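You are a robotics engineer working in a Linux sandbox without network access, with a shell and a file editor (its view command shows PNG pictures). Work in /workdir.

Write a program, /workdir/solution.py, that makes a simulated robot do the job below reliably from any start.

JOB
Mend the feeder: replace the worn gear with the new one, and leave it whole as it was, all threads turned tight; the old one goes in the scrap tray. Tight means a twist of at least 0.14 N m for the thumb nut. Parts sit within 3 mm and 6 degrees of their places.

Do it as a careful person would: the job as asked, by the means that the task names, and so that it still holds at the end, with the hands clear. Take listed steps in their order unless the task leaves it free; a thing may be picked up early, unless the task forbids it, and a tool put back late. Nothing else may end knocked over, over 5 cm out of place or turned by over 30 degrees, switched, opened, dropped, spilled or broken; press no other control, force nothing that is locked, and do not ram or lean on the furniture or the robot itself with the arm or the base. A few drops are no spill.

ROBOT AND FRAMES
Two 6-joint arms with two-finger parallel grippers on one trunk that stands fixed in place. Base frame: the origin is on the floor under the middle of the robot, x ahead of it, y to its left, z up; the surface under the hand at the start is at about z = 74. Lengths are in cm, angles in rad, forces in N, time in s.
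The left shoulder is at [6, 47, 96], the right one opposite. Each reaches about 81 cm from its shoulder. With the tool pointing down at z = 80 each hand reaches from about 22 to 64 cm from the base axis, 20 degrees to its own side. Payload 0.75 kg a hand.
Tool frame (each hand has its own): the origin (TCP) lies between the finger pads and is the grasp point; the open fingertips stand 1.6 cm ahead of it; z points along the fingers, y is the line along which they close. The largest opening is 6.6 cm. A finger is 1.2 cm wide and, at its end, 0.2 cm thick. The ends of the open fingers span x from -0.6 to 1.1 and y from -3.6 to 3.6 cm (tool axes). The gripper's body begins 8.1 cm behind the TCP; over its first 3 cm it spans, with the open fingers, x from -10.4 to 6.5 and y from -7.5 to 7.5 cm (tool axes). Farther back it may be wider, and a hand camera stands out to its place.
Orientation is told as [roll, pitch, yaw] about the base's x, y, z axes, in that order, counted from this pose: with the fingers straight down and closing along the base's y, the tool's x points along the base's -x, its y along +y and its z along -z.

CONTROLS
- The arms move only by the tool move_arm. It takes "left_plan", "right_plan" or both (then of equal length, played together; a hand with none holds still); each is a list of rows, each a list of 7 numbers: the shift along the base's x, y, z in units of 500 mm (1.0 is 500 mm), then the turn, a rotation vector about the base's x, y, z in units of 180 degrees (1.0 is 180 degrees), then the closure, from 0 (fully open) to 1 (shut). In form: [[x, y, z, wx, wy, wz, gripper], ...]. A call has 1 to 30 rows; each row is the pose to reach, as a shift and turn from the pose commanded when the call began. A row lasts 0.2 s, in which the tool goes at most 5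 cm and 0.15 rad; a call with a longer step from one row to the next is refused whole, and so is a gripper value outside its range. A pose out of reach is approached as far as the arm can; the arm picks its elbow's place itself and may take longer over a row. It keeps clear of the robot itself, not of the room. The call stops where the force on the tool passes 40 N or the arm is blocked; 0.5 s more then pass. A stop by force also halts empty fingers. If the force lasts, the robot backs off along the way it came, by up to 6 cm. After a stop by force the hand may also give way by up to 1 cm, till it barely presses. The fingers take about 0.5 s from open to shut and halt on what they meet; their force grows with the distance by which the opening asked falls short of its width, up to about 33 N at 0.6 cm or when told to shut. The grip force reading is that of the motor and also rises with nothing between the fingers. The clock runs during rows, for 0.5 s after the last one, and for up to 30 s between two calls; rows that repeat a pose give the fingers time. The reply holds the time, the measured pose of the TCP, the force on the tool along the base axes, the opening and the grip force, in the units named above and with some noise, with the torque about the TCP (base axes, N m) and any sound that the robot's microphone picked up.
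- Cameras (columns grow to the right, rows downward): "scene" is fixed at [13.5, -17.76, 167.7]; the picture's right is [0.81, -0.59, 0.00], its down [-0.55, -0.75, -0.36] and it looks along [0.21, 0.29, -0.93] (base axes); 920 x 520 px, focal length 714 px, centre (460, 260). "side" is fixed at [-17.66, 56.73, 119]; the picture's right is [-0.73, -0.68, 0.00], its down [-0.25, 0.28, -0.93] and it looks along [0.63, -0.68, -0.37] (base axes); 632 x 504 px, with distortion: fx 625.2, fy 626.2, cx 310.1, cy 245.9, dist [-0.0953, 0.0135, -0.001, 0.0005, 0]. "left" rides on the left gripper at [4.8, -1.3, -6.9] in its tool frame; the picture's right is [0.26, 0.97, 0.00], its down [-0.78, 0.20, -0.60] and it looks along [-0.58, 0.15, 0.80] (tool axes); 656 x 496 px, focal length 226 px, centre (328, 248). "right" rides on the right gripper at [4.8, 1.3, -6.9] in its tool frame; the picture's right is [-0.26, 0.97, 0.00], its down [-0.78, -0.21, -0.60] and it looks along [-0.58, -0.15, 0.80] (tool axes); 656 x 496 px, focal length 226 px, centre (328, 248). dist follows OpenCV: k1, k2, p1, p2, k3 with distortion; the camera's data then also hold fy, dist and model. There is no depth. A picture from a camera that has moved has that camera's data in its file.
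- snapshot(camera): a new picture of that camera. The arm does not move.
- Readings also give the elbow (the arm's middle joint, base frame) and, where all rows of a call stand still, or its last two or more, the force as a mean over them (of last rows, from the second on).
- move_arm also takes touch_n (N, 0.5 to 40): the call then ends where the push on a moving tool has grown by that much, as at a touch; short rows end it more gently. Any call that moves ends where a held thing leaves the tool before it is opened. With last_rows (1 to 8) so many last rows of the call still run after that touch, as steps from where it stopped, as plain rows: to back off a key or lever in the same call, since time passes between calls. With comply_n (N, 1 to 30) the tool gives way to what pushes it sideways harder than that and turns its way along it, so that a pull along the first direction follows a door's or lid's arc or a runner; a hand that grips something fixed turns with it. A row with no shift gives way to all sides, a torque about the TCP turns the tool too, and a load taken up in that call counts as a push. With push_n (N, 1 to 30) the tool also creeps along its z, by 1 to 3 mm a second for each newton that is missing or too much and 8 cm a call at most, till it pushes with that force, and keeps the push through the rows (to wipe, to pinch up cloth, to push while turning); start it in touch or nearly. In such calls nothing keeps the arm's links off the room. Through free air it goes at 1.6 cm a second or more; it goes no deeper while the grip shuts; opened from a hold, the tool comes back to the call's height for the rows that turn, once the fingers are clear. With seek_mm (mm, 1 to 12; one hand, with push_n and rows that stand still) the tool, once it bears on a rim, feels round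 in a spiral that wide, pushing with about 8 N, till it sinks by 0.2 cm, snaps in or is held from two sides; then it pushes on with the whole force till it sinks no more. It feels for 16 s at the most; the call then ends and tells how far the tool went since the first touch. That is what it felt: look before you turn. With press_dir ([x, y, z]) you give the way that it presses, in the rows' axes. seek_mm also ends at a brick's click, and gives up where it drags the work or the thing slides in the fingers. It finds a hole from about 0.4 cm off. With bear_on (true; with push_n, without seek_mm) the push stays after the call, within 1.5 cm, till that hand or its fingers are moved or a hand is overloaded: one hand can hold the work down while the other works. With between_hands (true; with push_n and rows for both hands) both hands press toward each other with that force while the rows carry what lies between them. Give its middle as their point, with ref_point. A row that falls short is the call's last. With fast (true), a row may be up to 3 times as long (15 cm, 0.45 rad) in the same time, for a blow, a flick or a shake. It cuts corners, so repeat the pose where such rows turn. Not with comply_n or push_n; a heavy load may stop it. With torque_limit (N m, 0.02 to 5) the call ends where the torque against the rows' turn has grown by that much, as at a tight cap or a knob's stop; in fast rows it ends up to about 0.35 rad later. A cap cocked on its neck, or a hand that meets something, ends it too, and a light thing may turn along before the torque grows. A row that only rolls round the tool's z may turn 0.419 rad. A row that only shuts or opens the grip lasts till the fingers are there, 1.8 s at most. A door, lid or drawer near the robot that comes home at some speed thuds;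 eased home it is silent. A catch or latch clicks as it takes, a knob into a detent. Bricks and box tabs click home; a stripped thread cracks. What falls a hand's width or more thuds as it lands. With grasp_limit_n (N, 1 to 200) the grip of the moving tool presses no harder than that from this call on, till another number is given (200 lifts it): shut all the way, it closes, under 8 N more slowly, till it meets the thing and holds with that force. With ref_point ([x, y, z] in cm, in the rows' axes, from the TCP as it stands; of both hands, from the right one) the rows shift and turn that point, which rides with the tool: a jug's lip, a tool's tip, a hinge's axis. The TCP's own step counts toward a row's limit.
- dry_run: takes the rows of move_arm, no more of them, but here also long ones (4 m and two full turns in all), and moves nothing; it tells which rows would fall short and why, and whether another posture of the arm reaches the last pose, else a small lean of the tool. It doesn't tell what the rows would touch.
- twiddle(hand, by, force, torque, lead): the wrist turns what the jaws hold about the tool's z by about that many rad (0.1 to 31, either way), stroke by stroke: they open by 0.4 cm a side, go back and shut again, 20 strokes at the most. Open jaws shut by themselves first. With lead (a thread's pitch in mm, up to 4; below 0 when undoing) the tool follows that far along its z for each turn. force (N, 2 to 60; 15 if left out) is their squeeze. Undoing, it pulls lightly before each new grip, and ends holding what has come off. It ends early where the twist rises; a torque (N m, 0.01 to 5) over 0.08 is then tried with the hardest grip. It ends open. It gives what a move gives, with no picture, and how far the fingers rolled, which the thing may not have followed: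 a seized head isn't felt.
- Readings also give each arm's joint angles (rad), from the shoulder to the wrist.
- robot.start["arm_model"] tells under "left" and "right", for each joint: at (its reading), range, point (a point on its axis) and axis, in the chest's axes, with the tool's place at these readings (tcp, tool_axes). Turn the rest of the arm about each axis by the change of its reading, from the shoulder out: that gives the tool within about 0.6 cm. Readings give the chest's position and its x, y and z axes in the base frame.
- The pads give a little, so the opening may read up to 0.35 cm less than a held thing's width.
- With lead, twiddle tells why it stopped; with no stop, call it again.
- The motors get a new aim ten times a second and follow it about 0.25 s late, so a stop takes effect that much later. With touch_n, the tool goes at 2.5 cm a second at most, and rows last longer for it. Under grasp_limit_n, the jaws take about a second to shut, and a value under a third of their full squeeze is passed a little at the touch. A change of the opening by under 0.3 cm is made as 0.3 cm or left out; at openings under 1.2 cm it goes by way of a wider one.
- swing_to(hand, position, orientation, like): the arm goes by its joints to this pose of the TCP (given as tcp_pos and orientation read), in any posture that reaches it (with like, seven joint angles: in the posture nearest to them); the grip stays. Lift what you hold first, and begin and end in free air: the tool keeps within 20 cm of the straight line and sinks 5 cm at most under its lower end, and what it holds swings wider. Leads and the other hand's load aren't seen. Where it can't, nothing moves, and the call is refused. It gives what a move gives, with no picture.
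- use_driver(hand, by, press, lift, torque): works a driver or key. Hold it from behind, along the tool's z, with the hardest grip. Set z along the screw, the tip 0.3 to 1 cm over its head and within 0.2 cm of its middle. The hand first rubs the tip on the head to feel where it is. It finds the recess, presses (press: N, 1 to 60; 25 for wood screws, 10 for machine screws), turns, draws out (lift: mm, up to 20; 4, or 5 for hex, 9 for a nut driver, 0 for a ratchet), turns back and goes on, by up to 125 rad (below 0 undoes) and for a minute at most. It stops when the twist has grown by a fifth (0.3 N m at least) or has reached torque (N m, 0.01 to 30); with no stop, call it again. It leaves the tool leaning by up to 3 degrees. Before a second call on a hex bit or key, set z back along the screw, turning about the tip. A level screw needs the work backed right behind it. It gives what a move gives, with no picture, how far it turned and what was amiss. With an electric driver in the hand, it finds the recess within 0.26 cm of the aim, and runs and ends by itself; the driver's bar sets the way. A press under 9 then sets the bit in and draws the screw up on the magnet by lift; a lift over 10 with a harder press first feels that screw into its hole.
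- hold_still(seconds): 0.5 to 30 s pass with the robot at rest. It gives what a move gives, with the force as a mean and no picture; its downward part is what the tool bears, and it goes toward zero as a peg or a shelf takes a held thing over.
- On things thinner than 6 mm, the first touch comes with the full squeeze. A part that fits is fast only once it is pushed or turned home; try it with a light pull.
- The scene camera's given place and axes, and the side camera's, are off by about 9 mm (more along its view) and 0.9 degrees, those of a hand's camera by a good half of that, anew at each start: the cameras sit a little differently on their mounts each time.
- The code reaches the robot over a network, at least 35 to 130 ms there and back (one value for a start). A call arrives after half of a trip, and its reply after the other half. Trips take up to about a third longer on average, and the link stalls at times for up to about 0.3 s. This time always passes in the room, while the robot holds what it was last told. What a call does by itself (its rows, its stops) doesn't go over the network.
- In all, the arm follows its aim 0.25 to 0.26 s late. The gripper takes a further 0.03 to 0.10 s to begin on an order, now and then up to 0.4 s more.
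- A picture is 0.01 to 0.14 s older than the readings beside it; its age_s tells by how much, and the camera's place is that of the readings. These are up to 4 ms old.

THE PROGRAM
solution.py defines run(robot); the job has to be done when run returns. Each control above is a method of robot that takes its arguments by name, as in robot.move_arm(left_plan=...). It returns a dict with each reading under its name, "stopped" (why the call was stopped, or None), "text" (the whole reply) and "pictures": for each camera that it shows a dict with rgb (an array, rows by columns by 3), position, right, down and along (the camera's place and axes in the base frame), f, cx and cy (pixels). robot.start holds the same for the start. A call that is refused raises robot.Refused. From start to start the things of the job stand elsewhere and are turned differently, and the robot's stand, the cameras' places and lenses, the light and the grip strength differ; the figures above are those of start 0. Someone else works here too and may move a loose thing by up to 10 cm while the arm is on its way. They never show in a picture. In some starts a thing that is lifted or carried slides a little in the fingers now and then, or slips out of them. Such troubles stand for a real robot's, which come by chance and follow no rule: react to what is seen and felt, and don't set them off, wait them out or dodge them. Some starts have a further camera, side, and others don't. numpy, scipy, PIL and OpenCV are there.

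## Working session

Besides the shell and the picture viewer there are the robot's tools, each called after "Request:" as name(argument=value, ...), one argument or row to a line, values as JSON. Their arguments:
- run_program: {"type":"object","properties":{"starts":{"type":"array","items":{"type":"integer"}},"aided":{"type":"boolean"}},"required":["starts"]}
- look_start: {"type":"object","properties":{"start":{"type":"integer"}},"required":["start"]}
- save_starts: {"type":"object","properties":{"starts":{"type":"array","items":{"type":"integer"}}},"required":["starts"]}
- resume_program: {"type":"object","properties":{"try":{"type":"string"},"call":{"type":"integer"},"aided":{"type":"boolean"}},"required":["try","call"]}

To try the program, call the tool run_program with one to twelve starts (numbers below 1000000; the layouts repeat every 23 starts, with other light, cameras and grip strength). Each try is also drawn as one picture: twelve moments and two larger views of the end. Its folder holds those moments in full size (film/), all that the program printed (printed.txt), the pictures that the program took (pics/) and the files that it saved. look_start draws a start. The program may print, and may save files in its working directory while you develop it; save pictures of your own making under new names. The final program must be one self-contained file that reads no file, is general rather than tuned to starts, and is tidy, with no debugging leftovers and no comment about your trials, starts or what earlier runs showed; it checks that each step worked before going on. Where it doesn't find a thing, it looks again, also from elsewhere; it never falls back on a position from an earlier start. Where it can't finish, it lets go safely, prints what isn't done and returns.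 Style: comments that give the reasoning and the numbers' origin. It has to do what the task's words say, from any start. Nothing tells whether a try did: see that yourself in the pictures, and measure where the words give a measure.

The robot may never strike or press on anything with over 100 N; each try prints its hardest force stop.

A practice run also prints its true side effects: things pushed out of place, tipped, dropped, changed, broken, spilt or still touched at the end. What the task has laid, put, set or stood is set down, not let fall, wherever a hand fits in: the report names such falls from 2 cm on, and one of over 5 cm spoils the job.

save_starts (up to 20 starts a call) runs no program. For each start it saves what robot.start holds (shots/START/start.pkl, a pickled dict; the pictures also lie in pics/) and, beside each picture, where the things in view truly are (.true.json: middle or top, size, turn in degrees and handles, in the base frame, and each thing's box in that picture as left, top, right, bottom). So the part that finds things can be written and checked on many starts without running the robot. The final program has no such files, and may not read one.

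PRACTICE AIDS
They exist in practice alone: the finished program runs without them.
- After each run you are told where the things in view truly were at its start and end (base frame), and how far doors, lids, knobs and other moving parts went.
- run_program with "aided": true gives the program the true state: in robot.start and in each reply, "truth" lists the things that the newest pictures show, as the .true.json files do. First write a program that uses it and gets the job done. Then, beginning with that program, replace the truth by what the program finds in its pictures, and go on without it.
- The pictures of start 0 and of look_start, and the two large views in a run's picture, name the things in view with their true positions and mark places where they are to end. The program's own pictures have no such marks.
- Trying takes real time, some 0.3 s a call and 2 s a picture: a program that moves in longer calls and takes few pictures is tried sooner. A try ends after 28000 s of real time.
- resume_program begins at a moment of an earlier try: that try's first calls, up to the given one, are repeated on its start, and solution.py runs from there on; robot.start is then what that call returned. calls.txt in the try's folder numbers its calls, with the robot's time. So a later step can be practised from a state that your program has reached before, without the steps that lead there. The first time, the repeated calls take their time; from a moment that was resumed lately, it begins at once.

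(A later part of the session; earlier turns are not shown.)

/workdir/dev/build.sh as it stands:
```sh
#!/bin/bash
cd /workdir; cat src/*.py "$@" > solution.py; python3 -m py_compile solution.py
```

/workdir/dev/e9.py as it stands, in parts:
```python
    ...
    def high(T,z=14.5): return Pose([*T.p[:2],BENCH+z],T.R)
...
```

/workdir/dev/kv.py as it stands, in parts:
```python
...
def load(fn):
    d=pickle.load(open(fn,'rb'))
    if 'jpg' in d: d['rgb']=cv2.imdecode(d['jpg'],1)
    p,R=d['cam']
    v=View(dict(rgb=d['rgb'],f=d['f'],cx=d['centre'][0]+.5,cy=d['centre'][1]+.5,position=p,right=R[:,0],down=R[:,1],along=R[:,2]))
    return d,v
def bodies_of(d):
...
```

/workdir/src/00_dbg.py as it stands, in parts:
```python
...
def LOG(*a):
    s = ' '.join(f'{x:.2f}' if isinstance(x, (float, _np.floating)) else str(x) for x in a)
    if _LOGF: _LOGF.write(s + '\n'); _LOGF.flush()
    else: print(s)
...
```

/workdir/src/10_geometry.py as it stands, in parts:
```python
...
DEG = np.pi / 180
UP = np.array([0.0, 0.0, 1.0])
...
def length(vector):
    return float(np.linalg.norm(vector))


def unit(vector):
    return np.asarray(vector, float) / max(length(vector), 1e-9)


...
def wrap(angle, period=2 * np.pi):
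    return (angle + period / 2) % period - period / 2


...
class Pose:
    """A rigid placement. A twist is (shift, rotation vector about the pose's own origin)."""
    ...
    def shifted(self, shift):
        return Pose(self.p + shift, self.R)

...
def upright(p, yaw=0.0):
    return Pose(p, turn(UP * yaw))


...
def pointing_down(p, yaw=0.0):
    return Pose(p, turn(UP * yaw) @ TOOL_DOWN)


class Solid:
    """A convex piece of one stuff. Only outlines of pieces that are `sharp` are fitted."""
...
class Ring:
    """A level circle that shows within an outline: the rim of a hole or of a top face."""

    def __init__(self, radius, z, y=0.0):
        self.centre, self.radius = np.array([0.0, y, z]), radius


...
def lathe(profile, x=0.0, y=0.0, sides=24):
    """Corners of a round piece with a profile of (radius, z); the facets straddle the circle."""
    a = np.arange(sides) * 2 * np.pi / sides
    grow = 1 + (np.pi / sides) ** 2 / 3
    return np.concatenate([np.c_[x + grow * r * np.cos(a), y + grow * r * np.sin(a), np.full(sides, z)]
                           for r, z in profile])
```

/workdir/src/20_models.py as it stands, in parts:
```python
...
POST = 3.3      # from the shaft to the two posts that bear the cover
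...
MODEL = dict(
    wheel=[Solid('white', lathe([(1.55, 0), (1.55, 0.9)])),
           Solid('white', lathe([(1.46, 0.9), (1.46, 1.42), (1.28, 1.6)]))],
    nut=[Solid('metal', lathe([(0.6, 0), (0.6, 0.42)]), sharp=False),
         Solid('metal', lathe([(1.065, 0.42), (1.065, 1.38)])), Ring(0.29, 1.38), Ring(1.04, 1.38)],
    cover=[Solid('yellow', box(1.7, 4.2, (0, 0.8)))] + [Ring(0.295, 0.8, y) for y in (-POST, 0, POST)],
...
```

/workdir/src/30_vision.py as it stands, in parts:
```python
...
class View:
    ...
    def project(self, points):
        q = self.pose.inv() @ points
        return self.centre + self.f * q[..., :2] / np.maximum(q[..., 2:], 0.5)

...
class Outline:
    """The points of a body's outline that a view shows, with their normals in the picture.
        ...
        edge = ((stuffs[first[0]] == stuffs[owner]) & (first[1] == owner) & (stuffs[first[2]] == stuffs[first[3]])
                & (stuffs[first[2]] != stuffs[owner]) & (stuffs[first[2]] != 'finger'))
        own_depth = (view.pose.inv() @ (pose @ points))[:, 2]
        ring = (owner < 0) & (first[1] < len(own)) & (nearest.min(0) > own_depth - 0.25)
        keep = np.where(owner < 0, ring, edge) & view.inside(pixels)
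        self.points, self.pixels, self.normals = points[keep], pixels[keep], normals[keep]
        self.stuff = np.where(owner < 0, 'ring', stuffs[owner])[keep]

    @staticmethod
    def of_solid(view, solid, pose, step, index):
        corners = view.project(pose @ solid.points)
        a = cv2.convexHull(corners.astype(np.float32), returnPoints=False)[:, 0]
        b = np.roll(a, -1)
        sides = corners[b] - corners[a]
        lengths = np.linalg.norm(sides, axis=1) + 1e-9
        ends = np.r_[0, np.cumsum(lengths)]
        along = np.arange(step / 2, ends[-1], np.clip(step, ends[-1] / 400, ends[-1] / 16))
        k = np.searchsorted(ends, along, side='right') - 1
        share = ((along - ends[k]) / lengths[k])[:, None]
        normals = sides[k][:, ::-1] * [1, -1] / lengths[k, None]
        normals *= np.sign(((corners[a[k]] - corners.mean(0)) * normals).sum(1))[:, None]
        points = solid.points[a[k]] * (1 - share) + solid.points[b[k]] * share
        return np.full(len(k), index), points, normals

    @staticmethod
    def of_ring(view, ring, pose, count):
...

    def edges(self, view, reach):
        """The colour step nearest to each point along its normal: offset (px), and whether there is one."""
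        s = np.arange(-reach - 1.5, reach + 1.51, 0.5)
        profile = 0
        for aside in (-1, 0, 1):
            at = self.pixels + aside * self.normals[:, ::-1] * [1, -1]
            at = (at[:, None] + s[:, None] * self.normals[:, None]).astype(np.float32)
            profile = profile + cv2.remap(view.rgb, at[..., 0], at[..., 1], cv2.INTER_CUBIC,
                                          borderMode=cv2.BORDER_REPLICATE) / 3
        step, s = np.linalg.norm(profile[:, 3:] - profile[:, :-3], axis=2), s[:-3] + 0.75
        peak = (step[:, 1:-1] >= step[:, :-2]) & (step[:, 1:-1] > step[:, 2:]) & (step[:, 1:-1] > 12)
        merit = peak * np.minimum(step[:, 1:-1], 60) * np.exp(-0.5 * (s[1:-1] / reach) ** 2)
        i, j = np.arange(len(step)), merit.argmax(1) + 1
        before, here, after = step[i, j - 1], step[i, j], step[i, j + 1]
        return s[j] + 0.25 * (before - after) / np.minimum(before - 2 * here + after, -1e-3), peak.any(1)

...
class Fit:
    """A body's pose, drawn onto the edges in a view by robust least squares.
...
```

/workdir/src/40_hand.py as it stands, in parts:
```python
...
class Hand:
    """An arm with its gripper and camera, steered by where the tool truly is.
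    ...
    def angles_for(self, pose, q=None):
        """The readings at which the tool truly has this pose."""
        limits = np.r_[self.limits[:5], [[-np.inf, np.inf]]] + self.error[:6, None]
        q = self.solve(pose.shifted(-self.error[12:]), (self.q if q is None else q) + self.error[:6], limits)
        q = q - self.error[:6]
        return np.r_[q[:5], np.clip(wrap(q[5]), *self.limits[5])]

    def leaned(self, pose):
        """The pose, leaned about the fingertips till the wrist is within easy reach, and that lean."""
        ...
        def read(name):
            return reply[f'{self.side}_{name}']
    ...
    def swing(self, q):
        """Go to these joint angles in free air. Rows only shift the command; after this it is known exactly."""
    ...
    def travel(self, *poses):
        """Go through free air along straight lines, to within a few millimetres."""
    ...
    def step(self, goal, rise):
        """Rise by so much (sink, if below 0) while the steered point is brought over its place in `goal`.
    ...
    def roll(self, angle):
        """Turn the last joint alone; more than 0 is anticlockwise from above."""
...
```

```bash
cd /workdir && ls -t dev | head -40; grep -h -A1 "^held nut\|^sits nut" runs/01[45]_start*/log.txt | grep -v "^--" | paste - - | sed -e 's/|.*TRUE/TRUE/' | cut -c1-210
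```

```text
s4.py
s5.py
kv.py
s3.py
build.sh
src_old
s2.py
s1.py
e10.py
p.sh
e9.py
t16.py
t14.py
t15.py
t13.py
t12.py
e8.py
dims.py
t11.py
e7.py
t10.py
t9.py
t8.py
e6.py
e5.py
t7.py
e4.py
t6.py
plot.py
e3.py
xlib.py
t5.py
t4.py
t3.py
ba.py
t2.py
model0.py
vis0.py
t1.py
e2.py
held nut 0.67 65 [-0.07  0.02  0.15  0.12 -0.59 -0.02] TRUE nut [-0.2  12.5   2.71] est-true [ 0.08 -0.03 -0.07] yaw 178.00 tilt 1 est tilt 0.65
held nut 0.65 70 [ 0.   -0.    0.1  -0.02  0.39  0.04] TRUE nut [-12.1    3.     2.81] est-true [0.02 0.05 0.02] yaw 85.00 tilt 1 est tilt 0.64
sits nut ['0.10 10 0.01', '0.19 20 0.98', '0.13 10 -0.59'] [-0.03 -0.    0.98]	      TRUE nut [-6.    1.9   0.01] est-true [ 5.94 -5.2   8.97] yaw 73.00 tilt 0 est tilt 0.29
sits nut ['0.12 12 0.15', '0.09 9 0.58', '0.15 11 -0.80'] [ 0.01  0.02 -0.8 ]	      TRUE nut [-6.    1.9   0.01] est-true [ 5.99 -5.17  7.19] yaw 73.00 tilt 0 est tilt 0.29
sits nut ['0.11 11 0.02', '0.11 12 0.93', '0.14 11 -0.67'] [-0.01  0.01 -0.67]	      TRUE nut [-6.    1.9   0.01] est-true [ 5.96 -5.19  7.32] yaw 73.00 tilt 0 est tilt 0.16
sits nut ['0.07 7 0.03', '0.20 21 0.98', '0.13 10 -0.69'] [-0.01 -0.01  0.98]	      TRUE nut [-6.    1.9   0.01] est-true [ 5.97 -5.21  8.97] yaw 73.00 tilt 0 est tilt 0.15
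sits nut ['0.09 9 0.07', '0.10 10 0.52', '0.17 13 -0.71'] [-0.    0.01 -0.71]	      TRUE nut [-6.    1.9   0.01] est-true [ 5.98 -5.18  7.28] yaw 73.00 tilt 0 est tilt 0.09
sits nut ['0.07 7 0.03', '0.18 19 0.93', '0.11 9 -0.54'] [-0.   -0.    0.93]	      TRUE nut [-6.    1.9   0.01] est-true [ 5.98 -5.2   8.92] yaw 73.00 tilt 0 est tilt 0.21
sits nut ['0.07 7 0.05', '0.11 11 0.45', '0.11 9 -0.67'] [-0.01  0.01 -0.67]	      TRUE nut [-6.    1.9   0.01] est-true [ 5.97 -5.18  7.32] yaw 73.00 tilt 0 est tilt 0.13
held nut 0.53 58 [-0.17  0.02  0.15  0.22  0.84  0.03] TRUE nut [-14.1   -9.     2.81] est-true [ 0.12 -0.25 -0.29] yaw -171.00 tilt 4 est tilt 0.32
held nut 0.58 62 [-0.02  0.02  0.17  0.27  0.83  0.01] TRUE nut [ 0.   -3.3  10.91] est-true [ 0.05 -0.07 -0.18] yaw -170.00 tilt 4 est tilt 3.93
held nut 0.61 65 [-0.01 -0.    0.02 -0.28 -0.14  0.02] TRUE nut [ 0.   -3.3  10.01] est-true [ 0.   -0.06 -0.15] yaw -170.00 tilt 4 est tilt 4.11
held nut 0.58 63 [-0.13  0.01  0.15  0.39  0.38 -0.02] TRUE nut [ 0.   -3.3   8.51] est-true [ 0.09 -0.16 -0.27] yaw -169.00 tilt 0 est tilt 3.69
sits nut ['0.72 73 -0.13', '0.73 73 -0.13', '0.73 74 -0.11'] [ 0.   -0.02 -0.13]	      TRUE nut [ 0.   -3.3   8.51] est-true [ 0.04 -0.02 -0.14] yaw -168.00 tilt 0 est tilt 0.59
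sits nut ['0.71 72 0.08', '0.73 74 0.09', '0.75 76 0.08'] [ 0.01 -0.01  0.08]	      TRUE nut [ 0.   -3.3   8.21] est-true [ 0.04 -0.02 -0.13] yaw 178.00 tilt 0 est tilt 0.55
held nut 0.66 71 [-0.18  0.01  0.18  0.23  0.54 -0.08] TRUE nut [-11.3   -6.1    2.71] est-true [ 0.04 -0.16 -0.14] yaw -179.00 tilt 1 est tilt 0.04
held nut 0.52 57 [ 0.05  0.03 -0.14  0.13  0.25  0.11] TRUE nut [ 0.   -3.3  11.41] est-true [-0.01 -0.06 -0.08] yaw 110.00 tilt 1 est tilt 0.05
held nut 0.60 66 [-0.05  0.01  0.06  0.32 -1.18 -0.06] TRUE nut [ 0.   -3.3   9.91] est-true [ 0.05 -0.03 -0.11] yaw 110.00 tilt 1 est tilt 1.00
held nut 0.55 61 [-0.03 -0.    0.07 -0.28  0.31  0.06] TRUE nut [ 0.   -3.3   8.51] est-true [ 0.02 -0.06 -0.14] yaw 110.00 tilt 0 est tilt 0.61
sits nut ['0.67 66 -0.16', '0.72 69 -0.19', '0.68 67 -0.17'] [-0.   -0.03 -0.19]	      TRUE nut [ 0.   -3.3   8.51] est-true [ 0.02 -0.04 -0.2 ] yaw 109.00 tilt 0 est tilt 0.48
sits nut ['0.70 71 0.25', '0.67 68 0.25', '0.68 69 0.25'] [-0.03 -0.01  0.25]	      TRUE nut [ 0.   -3.3   8.41] est-true [-0.01 -0.01 -0.16] yaw 86.00 tilt 0 est tilt 0.31
held nut 0.55 60 [-0.15  0.    0.1  -0.01  0.63  0.06] TRUE nut [-11.     9.     2.91] est-true [-0.12 -0.27 -0.15] yaw -168.00 tilt 4 est tilt 0.30
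held nut 0.51 57 [ 0.11  0.04 -0.06  0.12  0.75 -0.03] TRUE nut [-0.1  -3.2  11.01] est-true [ 0.17 -0.1  -0.17] yaw -168.00 tilt 3 est tilt 2.51
held nut 0.54 61 [ 0.01  0.01  0.01 -0.31  0.56 -0.07] TRUE nut [-0.2  -3.1   9.21] est-true [ 0.14 -0.06 -0.1 ] yaw -168.00 tilt 2 est tilt 1.88
held nut 0.54 61 [-0.13  0.02  0.03  0.06  0.54  0.08] TRUE nut [ 0.   -3.3   8.51] est-true [ 0.15 -0.12 -0.16] yaw -167.00 tilt 0 est tilt 2.48
sits nut ['0.59 64 -0.16', '0.60 65 -0.15', '0.61 66 -0.14'] [ 0.04  0.01 -0.14]	      TRUE nut [ 0.   -3.3   8.51] est-true [ 0.09  0.   -0.15] yaw -167.00 tilt 0 est tilt 0.85
sits nut ['0.64 67 0.16', '0.66 69 0.16', '0.68 71 0.15'] [ 0.02 -0.01  0.15]	      TRUE nut [ 0.   -3.3   8.31] est-true [ 0.07 -0.02 -0.16] yaw 150.00 tilt 0 est tilt 0.59
held nut 0.61 60 [-0.05  0.01  0.17  0.21  0.51 -0.02] TRUE nut [-12.1    3.1    2.91] est-true [ 0.04 -0.05 -0.09] yaw 83.00 tilt 1 est tilt 1.15
held nut 0.62 61 [-0.04 -0.01  0.14  0.06 -0.06  0.03] TRUE nut [-0.1  -3.5  10.91] est-true [ 0.04 -0.19 -0.24] yaw 80.00 tilt 0 est tilt 0.58
held nut 0.70 69 [ 0.03  0.   -0.03 -0.09  0.05 -0.02] TRUE nut [ 0.   -3.1  10.11] est-true [ 0.02 -0.13 -0.19] yaw 80.00 tilt 1 est tilt 0.07
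held nut 0.57 57 [-0.04 -0.01  0.05 -0.15 -0.41  0.02] TRUE nut [ 0.   -3.1   8.91] est-true [-0.01 -0.09 -0.24] yaw 80.00 tilt 1 est tilt 0.71
sits nut ['0.15 14 0.24', '0.18 17 0.51', '0.19 17 -0.41'] [ 0.04  0.03 -0.41]	      TRUE nut [-0.2  -1.8   8.41] est-true [ 0.22 -1.47 -0.32] yaw -2.00 tilt 90 est tilt 0.61
sits nut ['0.21 20 -0.06', '0.19 19 0.43', '0.18 16 -0.22'] [ 0.02 -0.01 -0.06]	      TRUE nut [-0.2  -1.8   8.41] est-true [ 0.21 -1.51 -0.47] yaw -2.00 tilt 90 est tilt 0.33
```

```bash
cd /workdir && cat dev/kv.py; ls runs/015_start7/k*nut*
```

```text
"""kv.py out cols scale crop files... : montage of k*.pkl; env OV=1 overlays the model"""
import sys, os, pickle, glob, numpy as np, cv2
OFFLINE=True
exec(''.join(open(f).read() for f in sorted(glob.glob('/workdir/src/[0-3]*.py'))))
def load(fn):
    d=pickle.load(open(fn,'rb'))
    if 'jpg' in d: d['rgb']=cv2.imdecode(d['jpg'],1)
    p,R=d['cam']
    v=View(dict(rgb=d['rgb'],f=d['f'],cx=d['centre'][0]+.5,cy=d['centre'][1]+.5,position=p,right=R[:,0],down=R[:,1],along=R[:,2]))
    return d,v
def bodies_of(d):
    bodies=[]
    if 'tool' in d: bodies.append((fingers(d['width']),Pose(*d['tool'])))
    if d.get('held'): bodies.append((MODEL[d['held']],Pose(*d['tool'])@Pose(*d['grip'])))
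    if 'F' in d:
        F=Pose(*d['F']); bodies.append((FRAME,F))
        for n in d.get('on',[]): bodies.append((MODEL[n],F@Pose(PARTS[n].seat)))
    for n,p in d.get('loose',{}).items(): bodies.append((MODEL[n],Pose(*p)))
    return bodies
if __name__=='__main__':
    out,cols,scale,crop=sys.argv[1],int(sys.argv[2]),float(sys.argv[3]),sys.argv[4]
    ims=[]
    for fn in sys.argv[5:]:
        d,v=load(fn)
        im=d['rgb'].copy()
        x0,y0,x1,y1=(0,0,im.shape[1],im.shape[0]) if crop=='-' else map(int,crop.split(','))
        im=cv2.resize(im[y0:y1,x0:x1],None,fx=scale,fy=scale,interpolation=cv2.INTER_CUBIC if scale>=1 else cv2.INTER_AREA)
        if os.environ.get('OV'):
            bodies=bodies_of(d)
            for i,(m,p) in enumerate(bodies):
                m=[Solid(s.stuff,s.points,s.sharp or s.stuff=='steel') if isinstance(s,Solid) else s for s in m]
                try: o=Outline(v,m,p,bodies[:i]+bodies[i+1:],step=2.5)
                except Exception as e: continue
                for u in o.pixels:
                    cv2.circle(im,tuple(np.round(((u+.5)-[x0,y0])*scale-.5).astype(int).tolist()),0 if scale<3 else 1,(0,255,0),-1)
        cv2.putText(im,fn.split('/')[-2].split('_')[-1][5:]+' '+os.path.basename(fn)[:-4],(4,14),0,0.45,(255,255,0),1)
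        ims.append(im)
    h,w=max(i.shape[0] for i in ims),max(i.shape[1] for i in ims)
    ims=[np.pad(i,((0,h-i.shape[0]),(0,w-i.shape[1]),(0,0))) for i in ims]
    while len(ims)%cols: ims.append(ims[0]*0)
    cv2.imwrite(out,np.vstack([np.hstack(ims[i:i+cols]) for i in range(0,len(ims),cols)])[...,::-1])
runs/015_start7/k008_nut_a.pkl
runs/015_start7/k009_nut_b.pkl
runs/015_start7/k010_nut_lay.pkl
runs/015_start7/k011_nut_left.pkl
runs/015_start7/k047_nut_a.pkl
runs/015_start7/k048_nut_b.pkl
runs/015_start7/k049_nut_i.pkl
runs/015_start7/k050_nut_j.pkl
runs/015_start7/k051_nut_down.pkl
runs/015_start7/k052_nut_on.pkl
runs/015_start7/k053_nut_lost.pkl
runs/015_start7/k055_nut_seek.pkl
runs/015_start7/k056_nut_seek.pkl
runs/015_start7/k057_nut_seek.pkl
runs/015_start7/k058_nut_a.pkl
runs/015_start7/k060_nut_a.pkl
runs/015_start7/k062_nut_a.pkl
runs/015_start7/k064_nut_a.pkl
runs/015_start7/k066_nut_a.pkl
runs/015_start7/k068_nut_a.pkl
runs/015_start7/k070_nut_seek.pkl
runs/015_start7/k071_nut_a.pkl
```

```bash
cd /workdir && cat > dev/n1.py <<'E'
import sys; sys.argv=['x']
exec(open('/workdir/dev/kv.py').read().split("if __name__")[0])
def crop(v, pose, S=9, r=42, model=None, others=()):
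    c=v.project(pose@[0,0,0.7]); x0,y0=(c-r).round().astype(int)
    im=cv2.resize(v.rgb[y0:y0+2*r,x0:x0+2*r],None,fx=S,fy=S,interpolation=cv2.INTER_CUBIC).clip(0,255).astype('u1')
    if model:
        o=Outline(v,model,pose,others,step=2.5)
        for u in o.pixels: cv2.circle(im,tuple(np.round(((u+.5)-[x0,y0])*S-.5).astype(int).tolist()),1,(0,255,0),-1)
    return im
if __name__=='__main__':
  ims=[]
  for fn in [glob.glob('runs/015_start7/k009*')[0],glob.glob('runs/015_start20/k*nut_down*')[0],glob.glob('runs/015_start1/k*nut_down*')[0]]:
    d,v=load(fn); F=Pose(*d['F'])
    pose=F@Pose([0,-POST,8.5 if 'down' in fn else 8.0])
    ims.append(np.vstack([crop(v,pose,6),crop(v,pose,6,model=MODEL['nut'])]))
  cv2.imwrite('v/n1.png',np.hstack(ims)[...,::-1])
E
python3 dev/n1.py
```

```text
(no output)
```

View /workdir/v/n1.png

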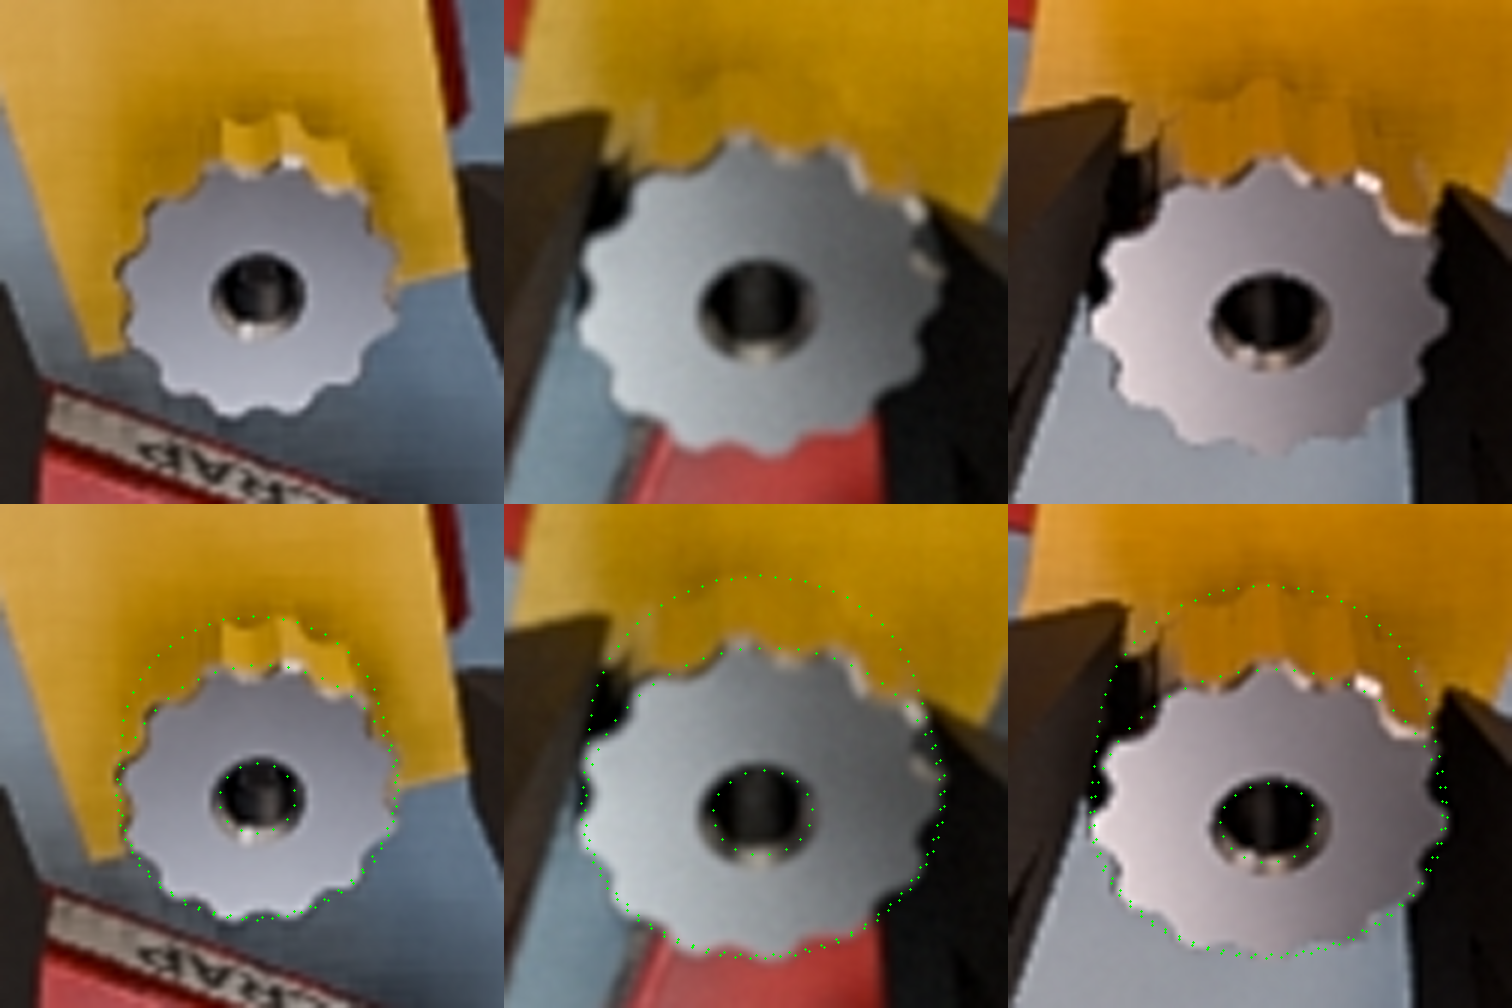

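```bash
cd /workdir && cat > dev/n2.py <<'E'
__name__='x'
exec(open('/workdir/dev/n1.py').read())
import glob
d,v=load(glob.glob('runs/015_start7/k009*')[0])
print([t for t in d['truth'] if 'nut' in t['name']])
ims=[]
for fn in sorted(glob.glob('runs/01[45]_start*/k009_nut_b*'))+glob.glob('runs/015_start[12]*/k*nut_down*'):
    d,v=load(fn); F=Pose(*d['F'])
    t=[t for t in d['truth'] if 'nut' in t['name']][0]
    pose=F@Pose([0,-POST,(8.5 if 'down' in fn else 8.0)+1.38])
    g=np.linspace(-1.4,1.4,281); X,Y=np.meshgrid(g,-g)
    px=v.project(pose@np.stack([X,Y,0*X],-1)).astype('f4')
    im=cv2.remap(v.rgb,px[...,0],px[...,1],cv2.INTER_CUBIC).clip(0,255).astype('u1')
    for r in (.35,1.0,1.1): cv2.circle(im,(140,140),int(r*100),(0,255,0),1)
    cv2.putText(im,f"{t['yaw']}",(4,14),0,.5,(255,255,255))
    ims.append(im)
while len(ims)%5: ims.append(ims[0]*0)
cv2.imwrite('v/n2.png',np.vstack([np.hstack(ims[i:i+5]) for i in range(0,len(ims),5)])[...,::-1])
E
python3 dev/n2.py
```

```text
[{'name': 'thumb nut', 'centre': [46.0, -8.3, 82.7], 'size': [2.2, 2.2, 1.4], 'yaw': -90.0, 'tilt': 0, 'foot_top_z': [82.0, 83.4]}]
```

View /workdir/v/n2.png

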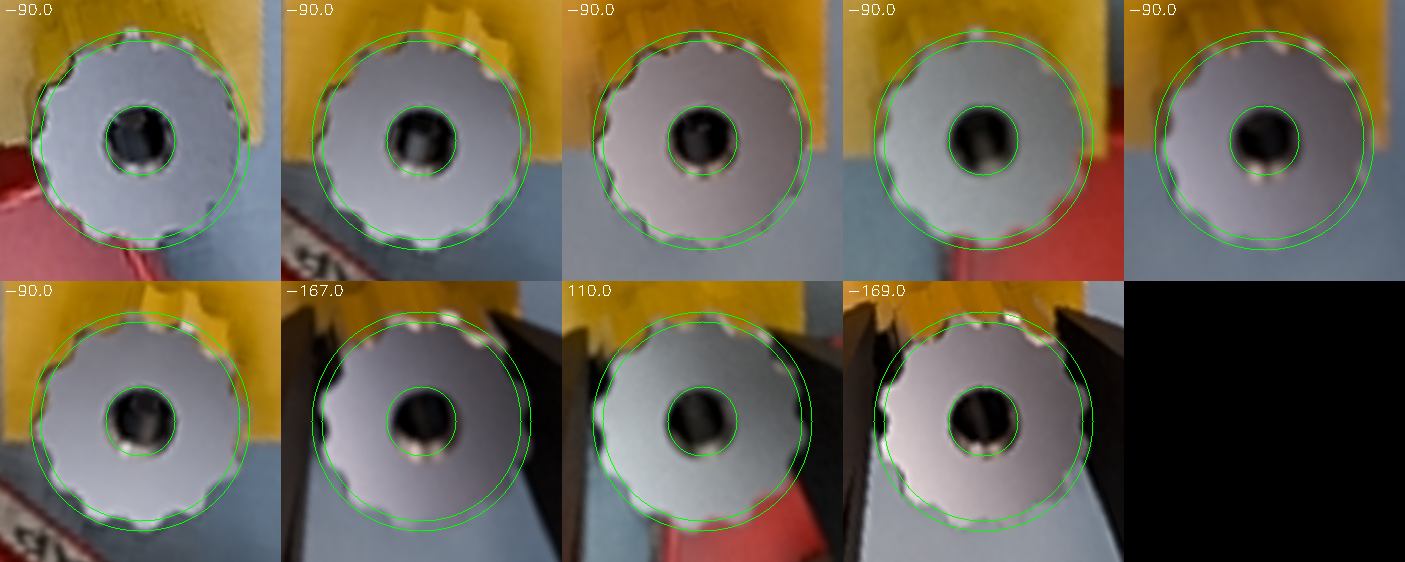

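```bash
cd /workdir && cat > dev/n3.py <<'E'
__name__='x'
exec(open('/workdir/dev/n1.py').read())
import glob
ims=[]
for fn in sorted(glob.glob('runs/01[45]_start*/k009_nut_b*'))[1:4]+glob.glob('runs/015_start[12]*/k*nut_down*'):
    d,v=load(fn); F=Pose(*d['F'])
    t=[t for t in d['truth'] if 'nut' in t['name']][0]
    pose=F@Pose([0,-POST,(8.5 if 'down' in fn else 8.0)+1.4])
    th=np.linspace(0,2*np.pi,1440,endpoint=False)+t['yaw']*DEG-F.yaw; r=np.linspace(0.15,1.35,151)
    P=np.stack([r[:,None]*np.cos(th),r[:,None]*np.sin(th),0*r[:,None]*th],-1)
    px=v.project(pose@P).astype('f4')
    im=cv2.remap(v.rgb,px[...,0],px[...,1],cv2.INTER_CUBIC).clip(0,255).astype('u1')
    for rr in (.3,.4,1.0,1.1): im[int(round((rr-.15)/.008)),::12]=(0,255,0)
    ims.append(im)
cv2.imwrite('v/n3.png',np.vstack(ims)[...,::-1])
E
python3 dev/n3.py
```

```text
(no output)
```

View /workdir/v/n3.png

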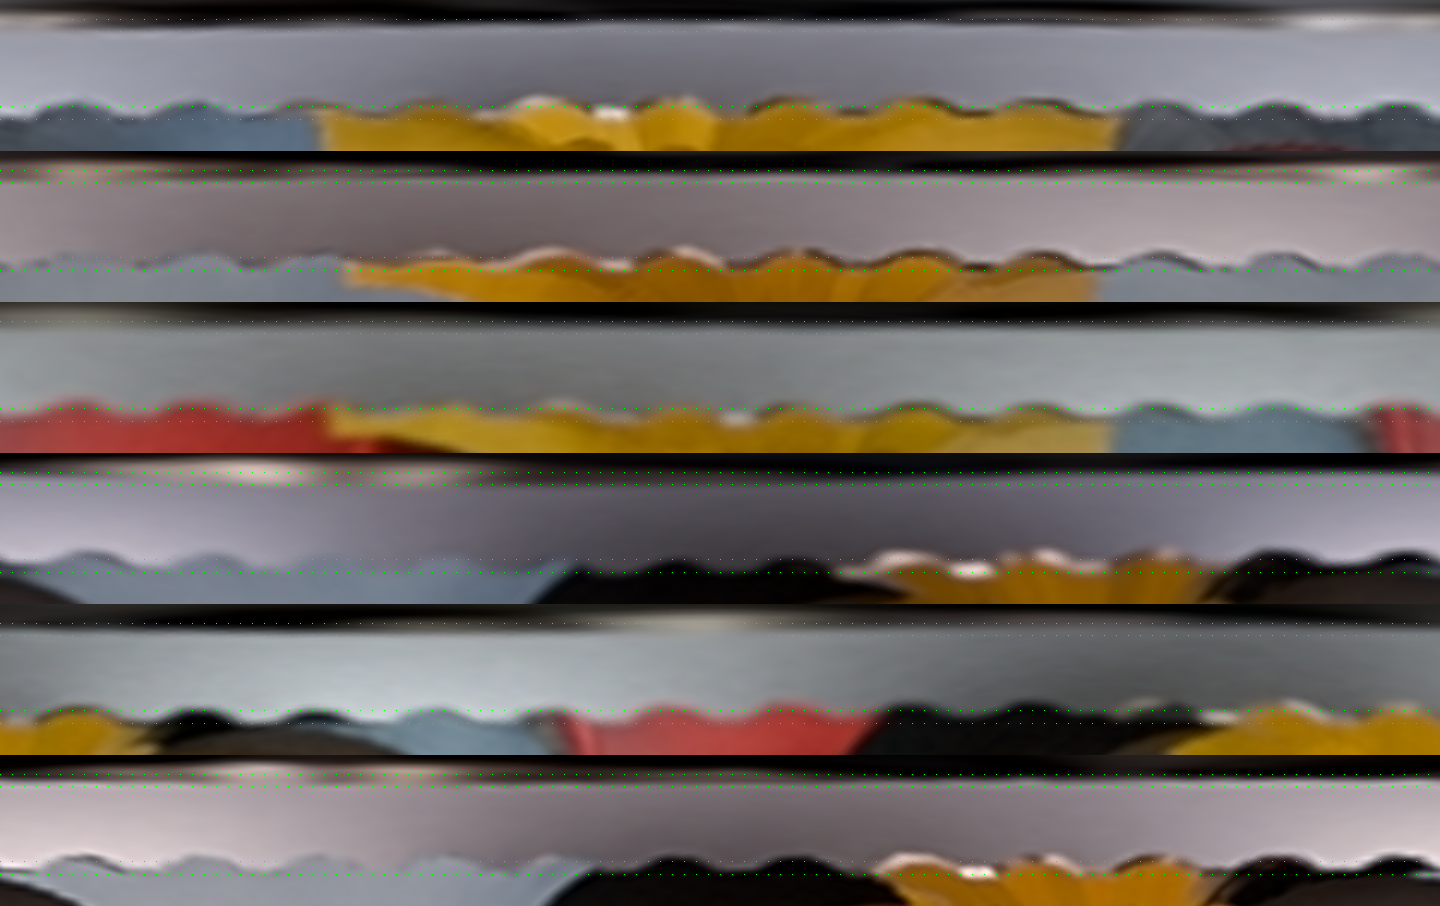

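```bash
cd /workdir && python3 - <<'E'
import re
p='src/10_geometry.py'; s=open(p).read()
s=s.replace('''    """A level circle that shows within an outline: the rim of a hole or of a top face."""

    def __init__(self, radius, z, y=0.0):
        self.centre, self.radius = np.array([0.0, y, z]), radius
''','''    """A level rim that shows within an outline, of a hole or a top face; it may have twelve lobes this high."""

    def __init__(self, radius, z, y=0.0, lobes=0.0):
        self.centre, self.radius, self.lobes = np.array([0.0, y, z]), radius, lobes

    def points(self, count):
        a = np.linspace(0, 2 * np.pi, count, endpoint=False)
        return self.centre + (self.radius + self.lobes * np.cos(12 * a))[:, None] * np.c_[np.cos(a), np.sin(a), 0 * a]
''')
open(p,'w').write(s)
p='src/30_vision.py'; s=open(p).read()
old=s[s.index("    @staticmethod\n    def of_ring"):s.index("    def edges(self")]
new='''    @staticmethod
    def of_ring(view, ring, pose, count):
        points = ring.points(4 * count)
        pixels = view.project(pose @ points)
        tangents = np.roll(pixels, -1, 0) - np.roll(pixels, 1, 0)
        normals = tangents[:, ::-1] * [1, -1] / (np.linalg.norm(tangents, axis=1, keepdims=True) + 1e-9)
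        normals *= np.sign(((pixels - pixels.mean(0)) * normals).sum(1))[:, None]
        return np.full(count, -1), points[::4], normals[::4]

'''
s=s.replace(old,new)
open(p,'w').write(s)
E
cat > dev/n4.py <<'E'
__name__='x'
exec(open('/workdir/dev/n1.py').read())
import glob
np.set_printoptions(precision=2,suppress=True,linewidth=200)
def nut(r,lob,hole,side=False):
    return [Solid('metal', lathe([(0.6, 0), (0.6, 0.42)]), sharp=False), Solid('metal', lathe([(1.08, 0.42), (1.08, 1.4)]),sharp=side), Ring(hole, 1.4), Ring(r, 1.4, lobes=lob)]
data=[]
for fn in sorted(glob.glob('runs/01[45]_start*/k*nut_*')):
    d,v=load(fn); F=Pose(*d['F'])
    t=[t for t in d['truth'] if 'nut' in t['name']]
    if not t: continue
    t=t[0]; w=[t for t in d['truth'] if 'motor' in t['name'] or 'feeder' in t['name']]
    if t['tilt']>5 or not (82.6<t['centre'][2]<83.25): continue
    data.append((fn,d,v,F@upright([0,-POST,t['centre'][2]-74.7],t['yaw']*DEG-F.yaw)))
print(len(data))
for name,m,yaws in [('old',MODEL['nut'],[0]),('plain',nut(1.02,0,.35),[0]),('lobed',nut(1.02,.05,.35),[0,10,20]),('lobed1.03',nut(1.03,.05,.34),[0,10,20]),('lobed1.01',nut(1.01,.05,.33),[0,10,20]),('lob+side',nut(1.02,.05,.35,True),[0,10,20])]:
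    E=[]
    for fn,d,v,P in data:
        oth=[b for b in bodies_of(d) if b[0] is not MODEL['nut']]
        fits=[Fit(v,m,P@upright([0,0,0],(a+3)*DEG),P@upright([0,0,0],a*DEG),[.5,.5,.5,.02,.02,.3],oth) for a in yaws]
        f=max(fits,key=lambda f:f.share)
        e=f.pose@[0,0,1.4]-P@[0,0,1.4]; u=unit(P.p-v.pose.p)
        E.append([e@u,length(e-(e@u)*u),f.share,length(P.p-v.pose.p),wrap(f.pose.yaw-P.yaw,30*DEG)/DEG])
    E=np.array(E); near=E[:,3]<10.2
    print(name,'near',E[near].mean(0),E[near].std(0),'far',E[~near].mean(0),E[~near].std(0))
    print('   ',E[near,0],E[near,2].min(),E[~near,2].min())
E
python3 dev/n4.py
```

```text
27
old near [0.14 0.04 0.59 9.17 0.8 ] [0.06 0.02 0.05 0.13 4.62] far [ 0.15  0.03  0.69 11.85  0.34] [0.1  0.02 0.06 1.04 3.41]
    [0.22 0.07 0.14] 0.5178571428571429 0.5689655172413793
plain near [-0.11  0.03  0.7   9.17 -0.04] [0.02 0.01 0.02 0.13 0.08] far [-0.01  0.02  0.78 11.85  0.13] [0.05 0.01 0.06 1.04 0.51]
    [-0.12 -0.08 -0.12] 0.6714285714285714 0.6785714285714286
lobed near [0.01 0.03 0.94 9.17 4.53] [0.07 0.01 0.01 0.13 0.91] far [ 0.06  0.02  0.9  11.85  3.95] [0.12 0.01 0.05 1.04 1.19]
    [ 0.07 -0.09  0.05] 0.927536231884058 0.7755102040816326
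lobed1.03 near [0.08 0.03 0.96 9.17 4.55] [0.08 0.01 0.01 0.13 0.87] far [ 0.12  0.03  0.91 11.85  3.93] [0.12 0.01 0.05 1.04 1.  ]
    [ 0.15 -0.03  0.11] 0.9411764705882353 0.8148148148148148
lobed1.01 near [-0.08  0.03  0.94  9.17  4.51] [0.07 0.01 0.02 0.13 0.89] far [-0.06  0.03  0.9  11.85  3.86] [0.11 0.01 0.04 1.04 1.2 ]
    [-0.01 -0.18 -0.04] 0.9104477611940298 0.8148148148148148
lob+side near [0.1  0.03 0.73 9.17 4.77] [0.04 0.01 0.02 0.13 0.54] far [ 0.26  0.02  0.72 11.85  3.78] [0.12 0.01 0.06 1.04 1.03]
    [0.15 0.06 0.09] 0.7027027027027027 0.6145833333333334
```

```bash
cd /workdir && cat > dev/n5.py <<'E'
__name__='x'
exec(open('/workdir/dev/n1.py').read())
import glob
np.set_printoptions(precision=2,suppress=True,linewidth=200)
def nut(r,lob,hole,side=False):
    return [Solid('metal', lathe([(0.6, 0), (0.6, 0.42)]), sharp=False), Solid('metal', lathe([(1.08, 0.42), (1.08, 1.4)]),sharp=side), Ring(hole, 1.4), Ring(r, 1.4, lobes=lob)]
data=[]
for fn in sorted(glob.glob('runs/01[45]_start*/k*nut_*')):
    d,v=load(fn); F=Pose(*d['F'])
    t=[t for t in d['truth'] if 'nut' in t['name']]
    if not t: continue
    t=t[0]
    if t['tilt']>5 or not (d['held'] or 82.6<t['centre'][2]<83.25): continue
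    s=int(fn.split('start')[1].split('/')[0]); F0={1:(51,10),21:(46,5),20:(46,10),6:(46,10),7:(46,-5)}[s]
    P=F@upright(np.array(t['centre'])-[*F0,74.7],t['yaw']*DEG-F.yaw)
    if length((P.p-F.p)[:2])>4: continue
    data.append((fn,d,v,P))
print(len(data))
for name,m,yaws in [('plain',nut(1.03,0,.35),[0]),('lobed',nut(1.02,.05,.35),[0,10,20])]:
  for dz in (-.3,.3):
    E=[]
    for fn,d,v,P in data:
        oth=[b for b in bodies_of(d) if b[0] is not MODEL['nut']]; u=unit(P.p-v.pose.p)
        S=P.shifted(u*dz)
        fits=[Fit(v,m,S@upright([0,0,0],a*DEG),S@upright([0,0,0],a*DEG),[.4,.4,.4,.02,.02,.3],oth) for a in yaws]
        f=max(fits,key=lambda f:f.share)
        e=f.pose@[0,0,1.4]-P@[0,0,1.4]
        E.append([e@u,length(e-(e@u)*u),f.share,length(P.p-v.pose.p),wrap(f.pose.yaw-P.yaw,30*DEG)/DEG])
    E=np.array(E); near=E[:,3]<10.2
    print(name,dz,'near',E[near].mean(0),E[near].std(0),'far',E[~near].mean(0),E[~near].std(0))
    print('   ',E[near,0],E[near,2].min(),E[~near,2].min())
print([fn[14:] for (fn,*_),n in zip(data,near) if n])
E
python3 dev/n5.py
```

```text
36
plain -0.3 near [-0.21  0.05  0.72  9.39 -0.07] [0.02 0.03 0.03 0.46 3.4 ] far [-0.2   0.02  0.78 11.85  0.11] [0.03 0.02 0.07 1.04 5.5 ]
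    [-0.21 -0.22 -0.22 -0.19 -0.17 -0.2  -0.21 -0.2  -0.22 -0.21 -0.22 -0.25] 0.6666666666666666 0.6607142857142857
plain 0.3 near [0.03 0.05 0.71 9.39 1.56] [0.07 0.03 0.05 0.46 2.21] far [ 0.14  0.02  0.78 11.85  0.53] [0.06 0.01 0.08 1.04 1.4 ]
    [-0.05  0.08  0.01  0.03  0.02 -0.01 -0.01 -0.02 -0.04  0.11  0.18  0.09] 0.6388888888888888 0.6226415094339622
lobed -0.3 near [0.03 0.05 0.96 9.39 4.18] [0.06 0.03 0.03 0.46 0.62] far [ 0.02  0.02  0.9  11.85  3.89] [0.12 0.01 0.06 1.04 1.15]
    [ 0.02 -0.03  0.06  0.09  0.06 -0.11  0.03 -0.04  0.04  0.11  0.1   0.09] 0.9014084507042254 0.7346938775510204
lobed 0.3 near [0.06 0.06 0.95 9.39 3.99] [0.07 0.03 0.03 0.46 0.9 ] far [ 0.15  0.02  0.89 11.85  3.66] [0.1  0.01 0.05 1.04 1.38]
    [ 0.01 -0.1   0.08  0.11  0.08  0.05  0.05 -0.02  0.06  0.15  0.14  0.13] 0.8970588235294118 0.7755102040816326
['1/k034_nut_i.pkl', '1/k035_nut_j.pkl', '1/k036_nut_down.pkl', '20/k049_nut_i.pkl', '20/k050_nut_j.pkl', '20/k051_nut_down.pkl', '21/k034_nut_i.pkl', '21/k035_nut_j.pkl', '21/k036_nut_down.pkl', '7/k049_nut_i.pkl', '7/k050_nut_j.pkl', '7/k051_nut_down.pkl']
```

```bash
cd /workdir && cat > dev/e11.py <<'E'

def run(robot):
    hand = Hand(robot, 'left'); other = Hand(robot, 'right')
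    other.swing(other.angles_for(pointing_down([28, -45, 100])))
    class J: feeder = Pose([46, 5, 74])
    _J['job'] = J
    tool = hand.leaned(pointing_down([47, 0, 88], -np.pi / 2))[0]
    hand.travel(tool.shifted(UP * 12)); hand.travel(tool.shifted(UP * 3)); hand.swing(hand.command)
    def st(rise):
        c, q, z = hand.command.copy(), hand.q.copy(), hand.height
        hand.step(tool, rise)
        raw = np.array(hand.reply['left_joint angles'])[hand.joints]
        LOG('ST', rise, 'dz', hand.height - z, 'dc', ((hand.command - c) * 1000).round().astype(int)[:5], 'dq', ((hand.q - q) * 1000).round().astype(int)[:5], 'lead', ((hand.command - hand.q) * 1000).round().astype(int)[:5], 'q2', round(hand.q[2] * 1000), round(raw[2] * 1000), 'off', (hand.pose @ hand.point - tool @ hand.point)[:2])
    for k in range(3):
        for i in range(7): st(-0.3)
        for i in range(4): st(0.45)
E
dev/build.sh dev/e11.py
```

```text
(no output)
```

Request:
run_program(
  starts=[21],
  aided=true,
)

```text
start 21: the program ran to its end; ended at 35 s after 37 calls; force stops 0; side effects: none; picture: runs/016_start21/film.png
truly, at the start (base frame, cm): new gear middle [45.1, 16.6, 75.4], turned -121.0 degrees; feeder cover middle [46.0, 5.0, 81.6], turned -90.0 degrees; thumb nut middle [46.0, 1.7, 82.7], turned -90.0 degrees; feed wheel middle [46.0, 5.0, 83.2], turned -90.0 degrees; worn gear middle [46.0, 5.0, 80.0], turned -90.0 degrees; scrap tray top [32.7, -4.5, 74.4], turned -102.0 degrees; scrap tray middle [32.7, -4.5, 75.1], turned -102.0 degrees; spares dish middle [45.1, 16.6, 74.6], turned -121.0 degrees; blue fuse middle [42.5, 35.2, 75.8], turned -90.0 degrees; terminal block middle [48.0, 35.2, 75.8], turned -90.0 degrees; red fuse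 middle [42.5, 40.8, 75.8], turned -90.0 degrees; module stand middle [48.0, 38.0, 74.7], turned -90.0 degrees; terminal block middle [48.0, 40.8, 75.8], turned -90.0 degrees; memory card middle [53.5, 38.0, 76.2], turned -90.0 degrees; feeder leaflet middle [67.9, -0.1, 87.3], turned -95.0 degrees
truly, at the end (base frame, cm): new gear middle [45.1, 16.6, 75.4], turned -121.0 degrees; feeder cover middle [46.0, 5.0, 81.6], turned -90.0 degrees; thumb nut middle [46.0, 1.7, 82.7], turned -90.0 degrees; feed wheel middle [46.0, 5.0, 83.2], turned -90.0 degrees; worn gear middle [46.0, 5.0, 80.0], turned -90.0 degrees; scrap tray top [32.7, -4.5, 74.4], turned -102.0 degrees; scrap tray middle [32.7, -4.5, 75.1], turned -102.0 degrees; feeder leaflet middle [67.9, -0.1, 87.3], turned -95.0 degrees; spares dish middle [45.1, 16.6, 74.6], turned -121.0 degrees; terminal block middle [48.0, 35.2, 75.8], turned -90.0 degrees; blue fuse middle [42.5, 35.2, 75.8], turned -90.0 degrees; module stand middle [48.0, 38.0, 74.7], turned -90.0 degrees; memory card middle [53.5, 38.0, 76.2], turned -90.0 degrees; terminal block middle [48.0, 40.8, 75.8], turned -90.0 degrees; red fuse middle [42.5, 40.8, 75.8], turned -90.0 degrees
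```

```bash
cd /workdir && grep "^ST" $(ls -d runs/* | tail -1)/log.txt
```

```text
ST -0.30 dz -0.45 dc [ 2  5  2  3 -8] dq [  2   8   1   5 -19] lead [  5 -17 -10  -1   4] q2 548 550 off [ 0.11 -0.07]
ST -0.30 dz -0.54 dc [ 0  2 13  1 -8] dq [  1   0  16  -2 -10] lead [  3 -15 -13   2   6] q2 564 565 off [ 0.02 -0.  ]
ST -0.30 dz -0.35 dc [  0   1  12   0 -10] dq [1 2 7 2 3] lead [  3 -16  -8   1  -7] q2 571 571 off [-0.18  0.11]
ST -0.30 dz -0.48 dc [  0   4   8  -1 -14] dq [ 0 10 -4  0 -4] lead [  3 -22   4   0 -17] q2 567 569 off [-0.13  0.06]
ST -0.30 dz -0.70 dc [  0   4  19  -2 -21] dq [  0  -1  26   0 -33] lead [  2 -17  -2  -1  -5] q2 593 590 off [-0.02 -0.08]
ST -0.30 dz -1.01 dc [ 0  4 10 -2 -9] dq [  0   2  29   0 -25] lead [  2 -15 -22  -4  12] q2 622 623 off [-0.11 -0.01]
ST -0.30 dz -0.11 dc [  0   2  11  -3 -13] dq [ 1  1  2 -8  4] lead [  2 -14 -12   1  -5] q2 624 623 off [-0.1   0.16]
ST 0.45 dz 0.21 dc [  0 -25  -2   2   0] dq [  0  -9  13   0 -17] lead [  2 -30 -27   2  12] q2 637 634 off [0.03 0.04]
ST 0.45 dz 0.75 dc [  0  -4 -13   1  14] dq [  0   0 -25   0  28] lead [  1 -33 -15   4  -3] q2 612 611 off [-0.02  0.06]
ST 0.45 dz 0.82 dc [  0   0 -15   1  13] dq [  0   1 -29   3  15] lead [  1 -35  -1   1  -5] q2 583 586 off [ 0.1  -0.19]
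ST 0.45 dz -0.11 dc [  0  -3 -10  -1  17] dq [ 0 -1  5  4  3] lead [  1 -36 -16  -4   9] q2 588 590 off [-0.04 -0.11]
ST -0.30 dz 0.02 dc [ 0 23 10 -3 -9] dq [ 0  0 -1 -7  1] lead [  1 -14  -5   0   0] q2 587 588 off [ 0.04 -0.04]
ST -0.30 dz -0.61 dc [ 0  0 10  0 -9] dq [ 0  4 11  0 -8] lead [  1 -18  -6   0   0] q2 598 600 off [-0.02  0.03]
ST -0.30 dz -0.16 dc [  0   5  10   0 -11] dq [ 0 -1  7  0 -6] lead [  1 -13  -3   0  -6] q2 605 606 off [-0.05  0.02]
ST -0.30 dz -0.13 dc [  0   0   9  -1 -11] dq [ 0  2  1  0 -6] lead [  0 -14   5  -1 -11] q2 606 606 off [-0.01 -0.04]
ST -0.30 dz -0.43 dc [ 0  1  9 -1 -9] dq [  0   0  14   0 -14] lead [  1 -13   1  -2  -6] q2 620 620 off [-0.01 -0.03]
ST -0.30 dz -0.29 dc [ 0  1  9 -1 -9] dq [ 0  0  9  0 -9] lead [  1 -13   0  -2  -6] q2 629 628 off [-0.02 -0.02]
ST -0.30 dz -0.35 dc [ 0  1  8 -1 -9] dq [  0   1  10   0 -11] lead [  1 -13  -2  -3  -4] q2 639 639 off [-0.01 -0.02]
ST 0.45 dz -0.08 dc [  0 -21 -12  -1  14] dq [ 0  0  2 -4  6] lead [  0 -34 -16   0   5] q2 641 642 off [-0.06  0.14]
ST 0.45 dz 0.40 dc [ 0 -5 -4  2  3] dq [  0  -2 -10   0   8] lead [  0 -38 -10   2  -1] q2 631 632 off [-0.02  0.1 ]
ST 0.45 dz 0.35 dc [  0  -2 -10   2   9] dq [ 0 -2 -9  1 13] lead [  0 -38 -12   3  -4] q2 622 621 off [-0.06  0.15]
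ST 0.45 dz 0.67 dc [ 0 -4 -7  2  5] dq [  0  -1 -20   6  14] lead [  0 -41   0  -1 -13] q2 602 602 off [-0.05 -0.03]
ST -0.30 dz -0.93 dc [  0  28   9  -2 -10] dq [  0   1  29  -3 -28] lead [  0 -14 -19   0   5] q2 632 634 off [-0.06  0.02]
ST -0.30 dz -0.05 dc [  0   2   8  -1 -11] dq [ 0 -1  4  0 -5] lead [  0 -11 -15   0  -1] q2 636 635 off [-0.05  0.02]
ST -0.30 dz -0.20 dc [  0   1   8  -1 -10] dq [ 0  3  1  0 -4] lead [ -1 -13  -8  -1  -8] q2 637 635 off [-0.05 -0.02]
ST -0.30 dz -0.21 dc [ 0  1  8 -1 -9] dq [ -1   2   5  -1 -18] lead [  0 -14  -5  -1   0] q2 642 641 off [ 0.15 -0.16]
ST -0.30 dz -0.86 dc [ 0 -2 14  0 -8] dq [  0   2  24  -1 -15] lead [  0 -17 -15  -1   8] q2 666 668 off [-0.02  0.01]
ST -0.30 dz -0.12 dc [ 0  6  7  0 -9] dq [ 0 -1  6  0  1] lead [  0 -10 -14  -1  -2] q2 671 670 off [-0.1   0.12]
ST -0.30 dz -0.29 dc [  0   1   9   0 -15] dq [ 0  8 -4  1 -7] lead [ -1 -17  -1  -1 -10] q2 667 667 off [-0.03 -0.03]
ST 0.45 dz 0.14 dc [  0 -18 -10  -1  13] dq [ 0 -1 -4  1 10] lead [  0 -34  -7  -3  -7] q2 663 661 off [-0.1   0.07]
ST 0.45 dz 0.07 dc [ 0 -5 -5  0  5] dq [ 0  0 -2 -3  5] lead [  0 -39 -10  -1  -7] q2 661 660 off [-0.08  0.15]
ST 0.45 dz 0.20 dc [ 0 -7 -1  2  0] dq [ 1  0 -7 -2  2] lead [ -1 -47  -4   3  -9] q2 654 654 off [-0.01  0.06]
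ST 0.45 dz 0.75 dc [ 0 -4 -6  2  8] dq [  0 -10  -4   2  -4] lead [ -1 -41  -6   2   2] q2 651 651 off [ 0.16 -0.15]
```

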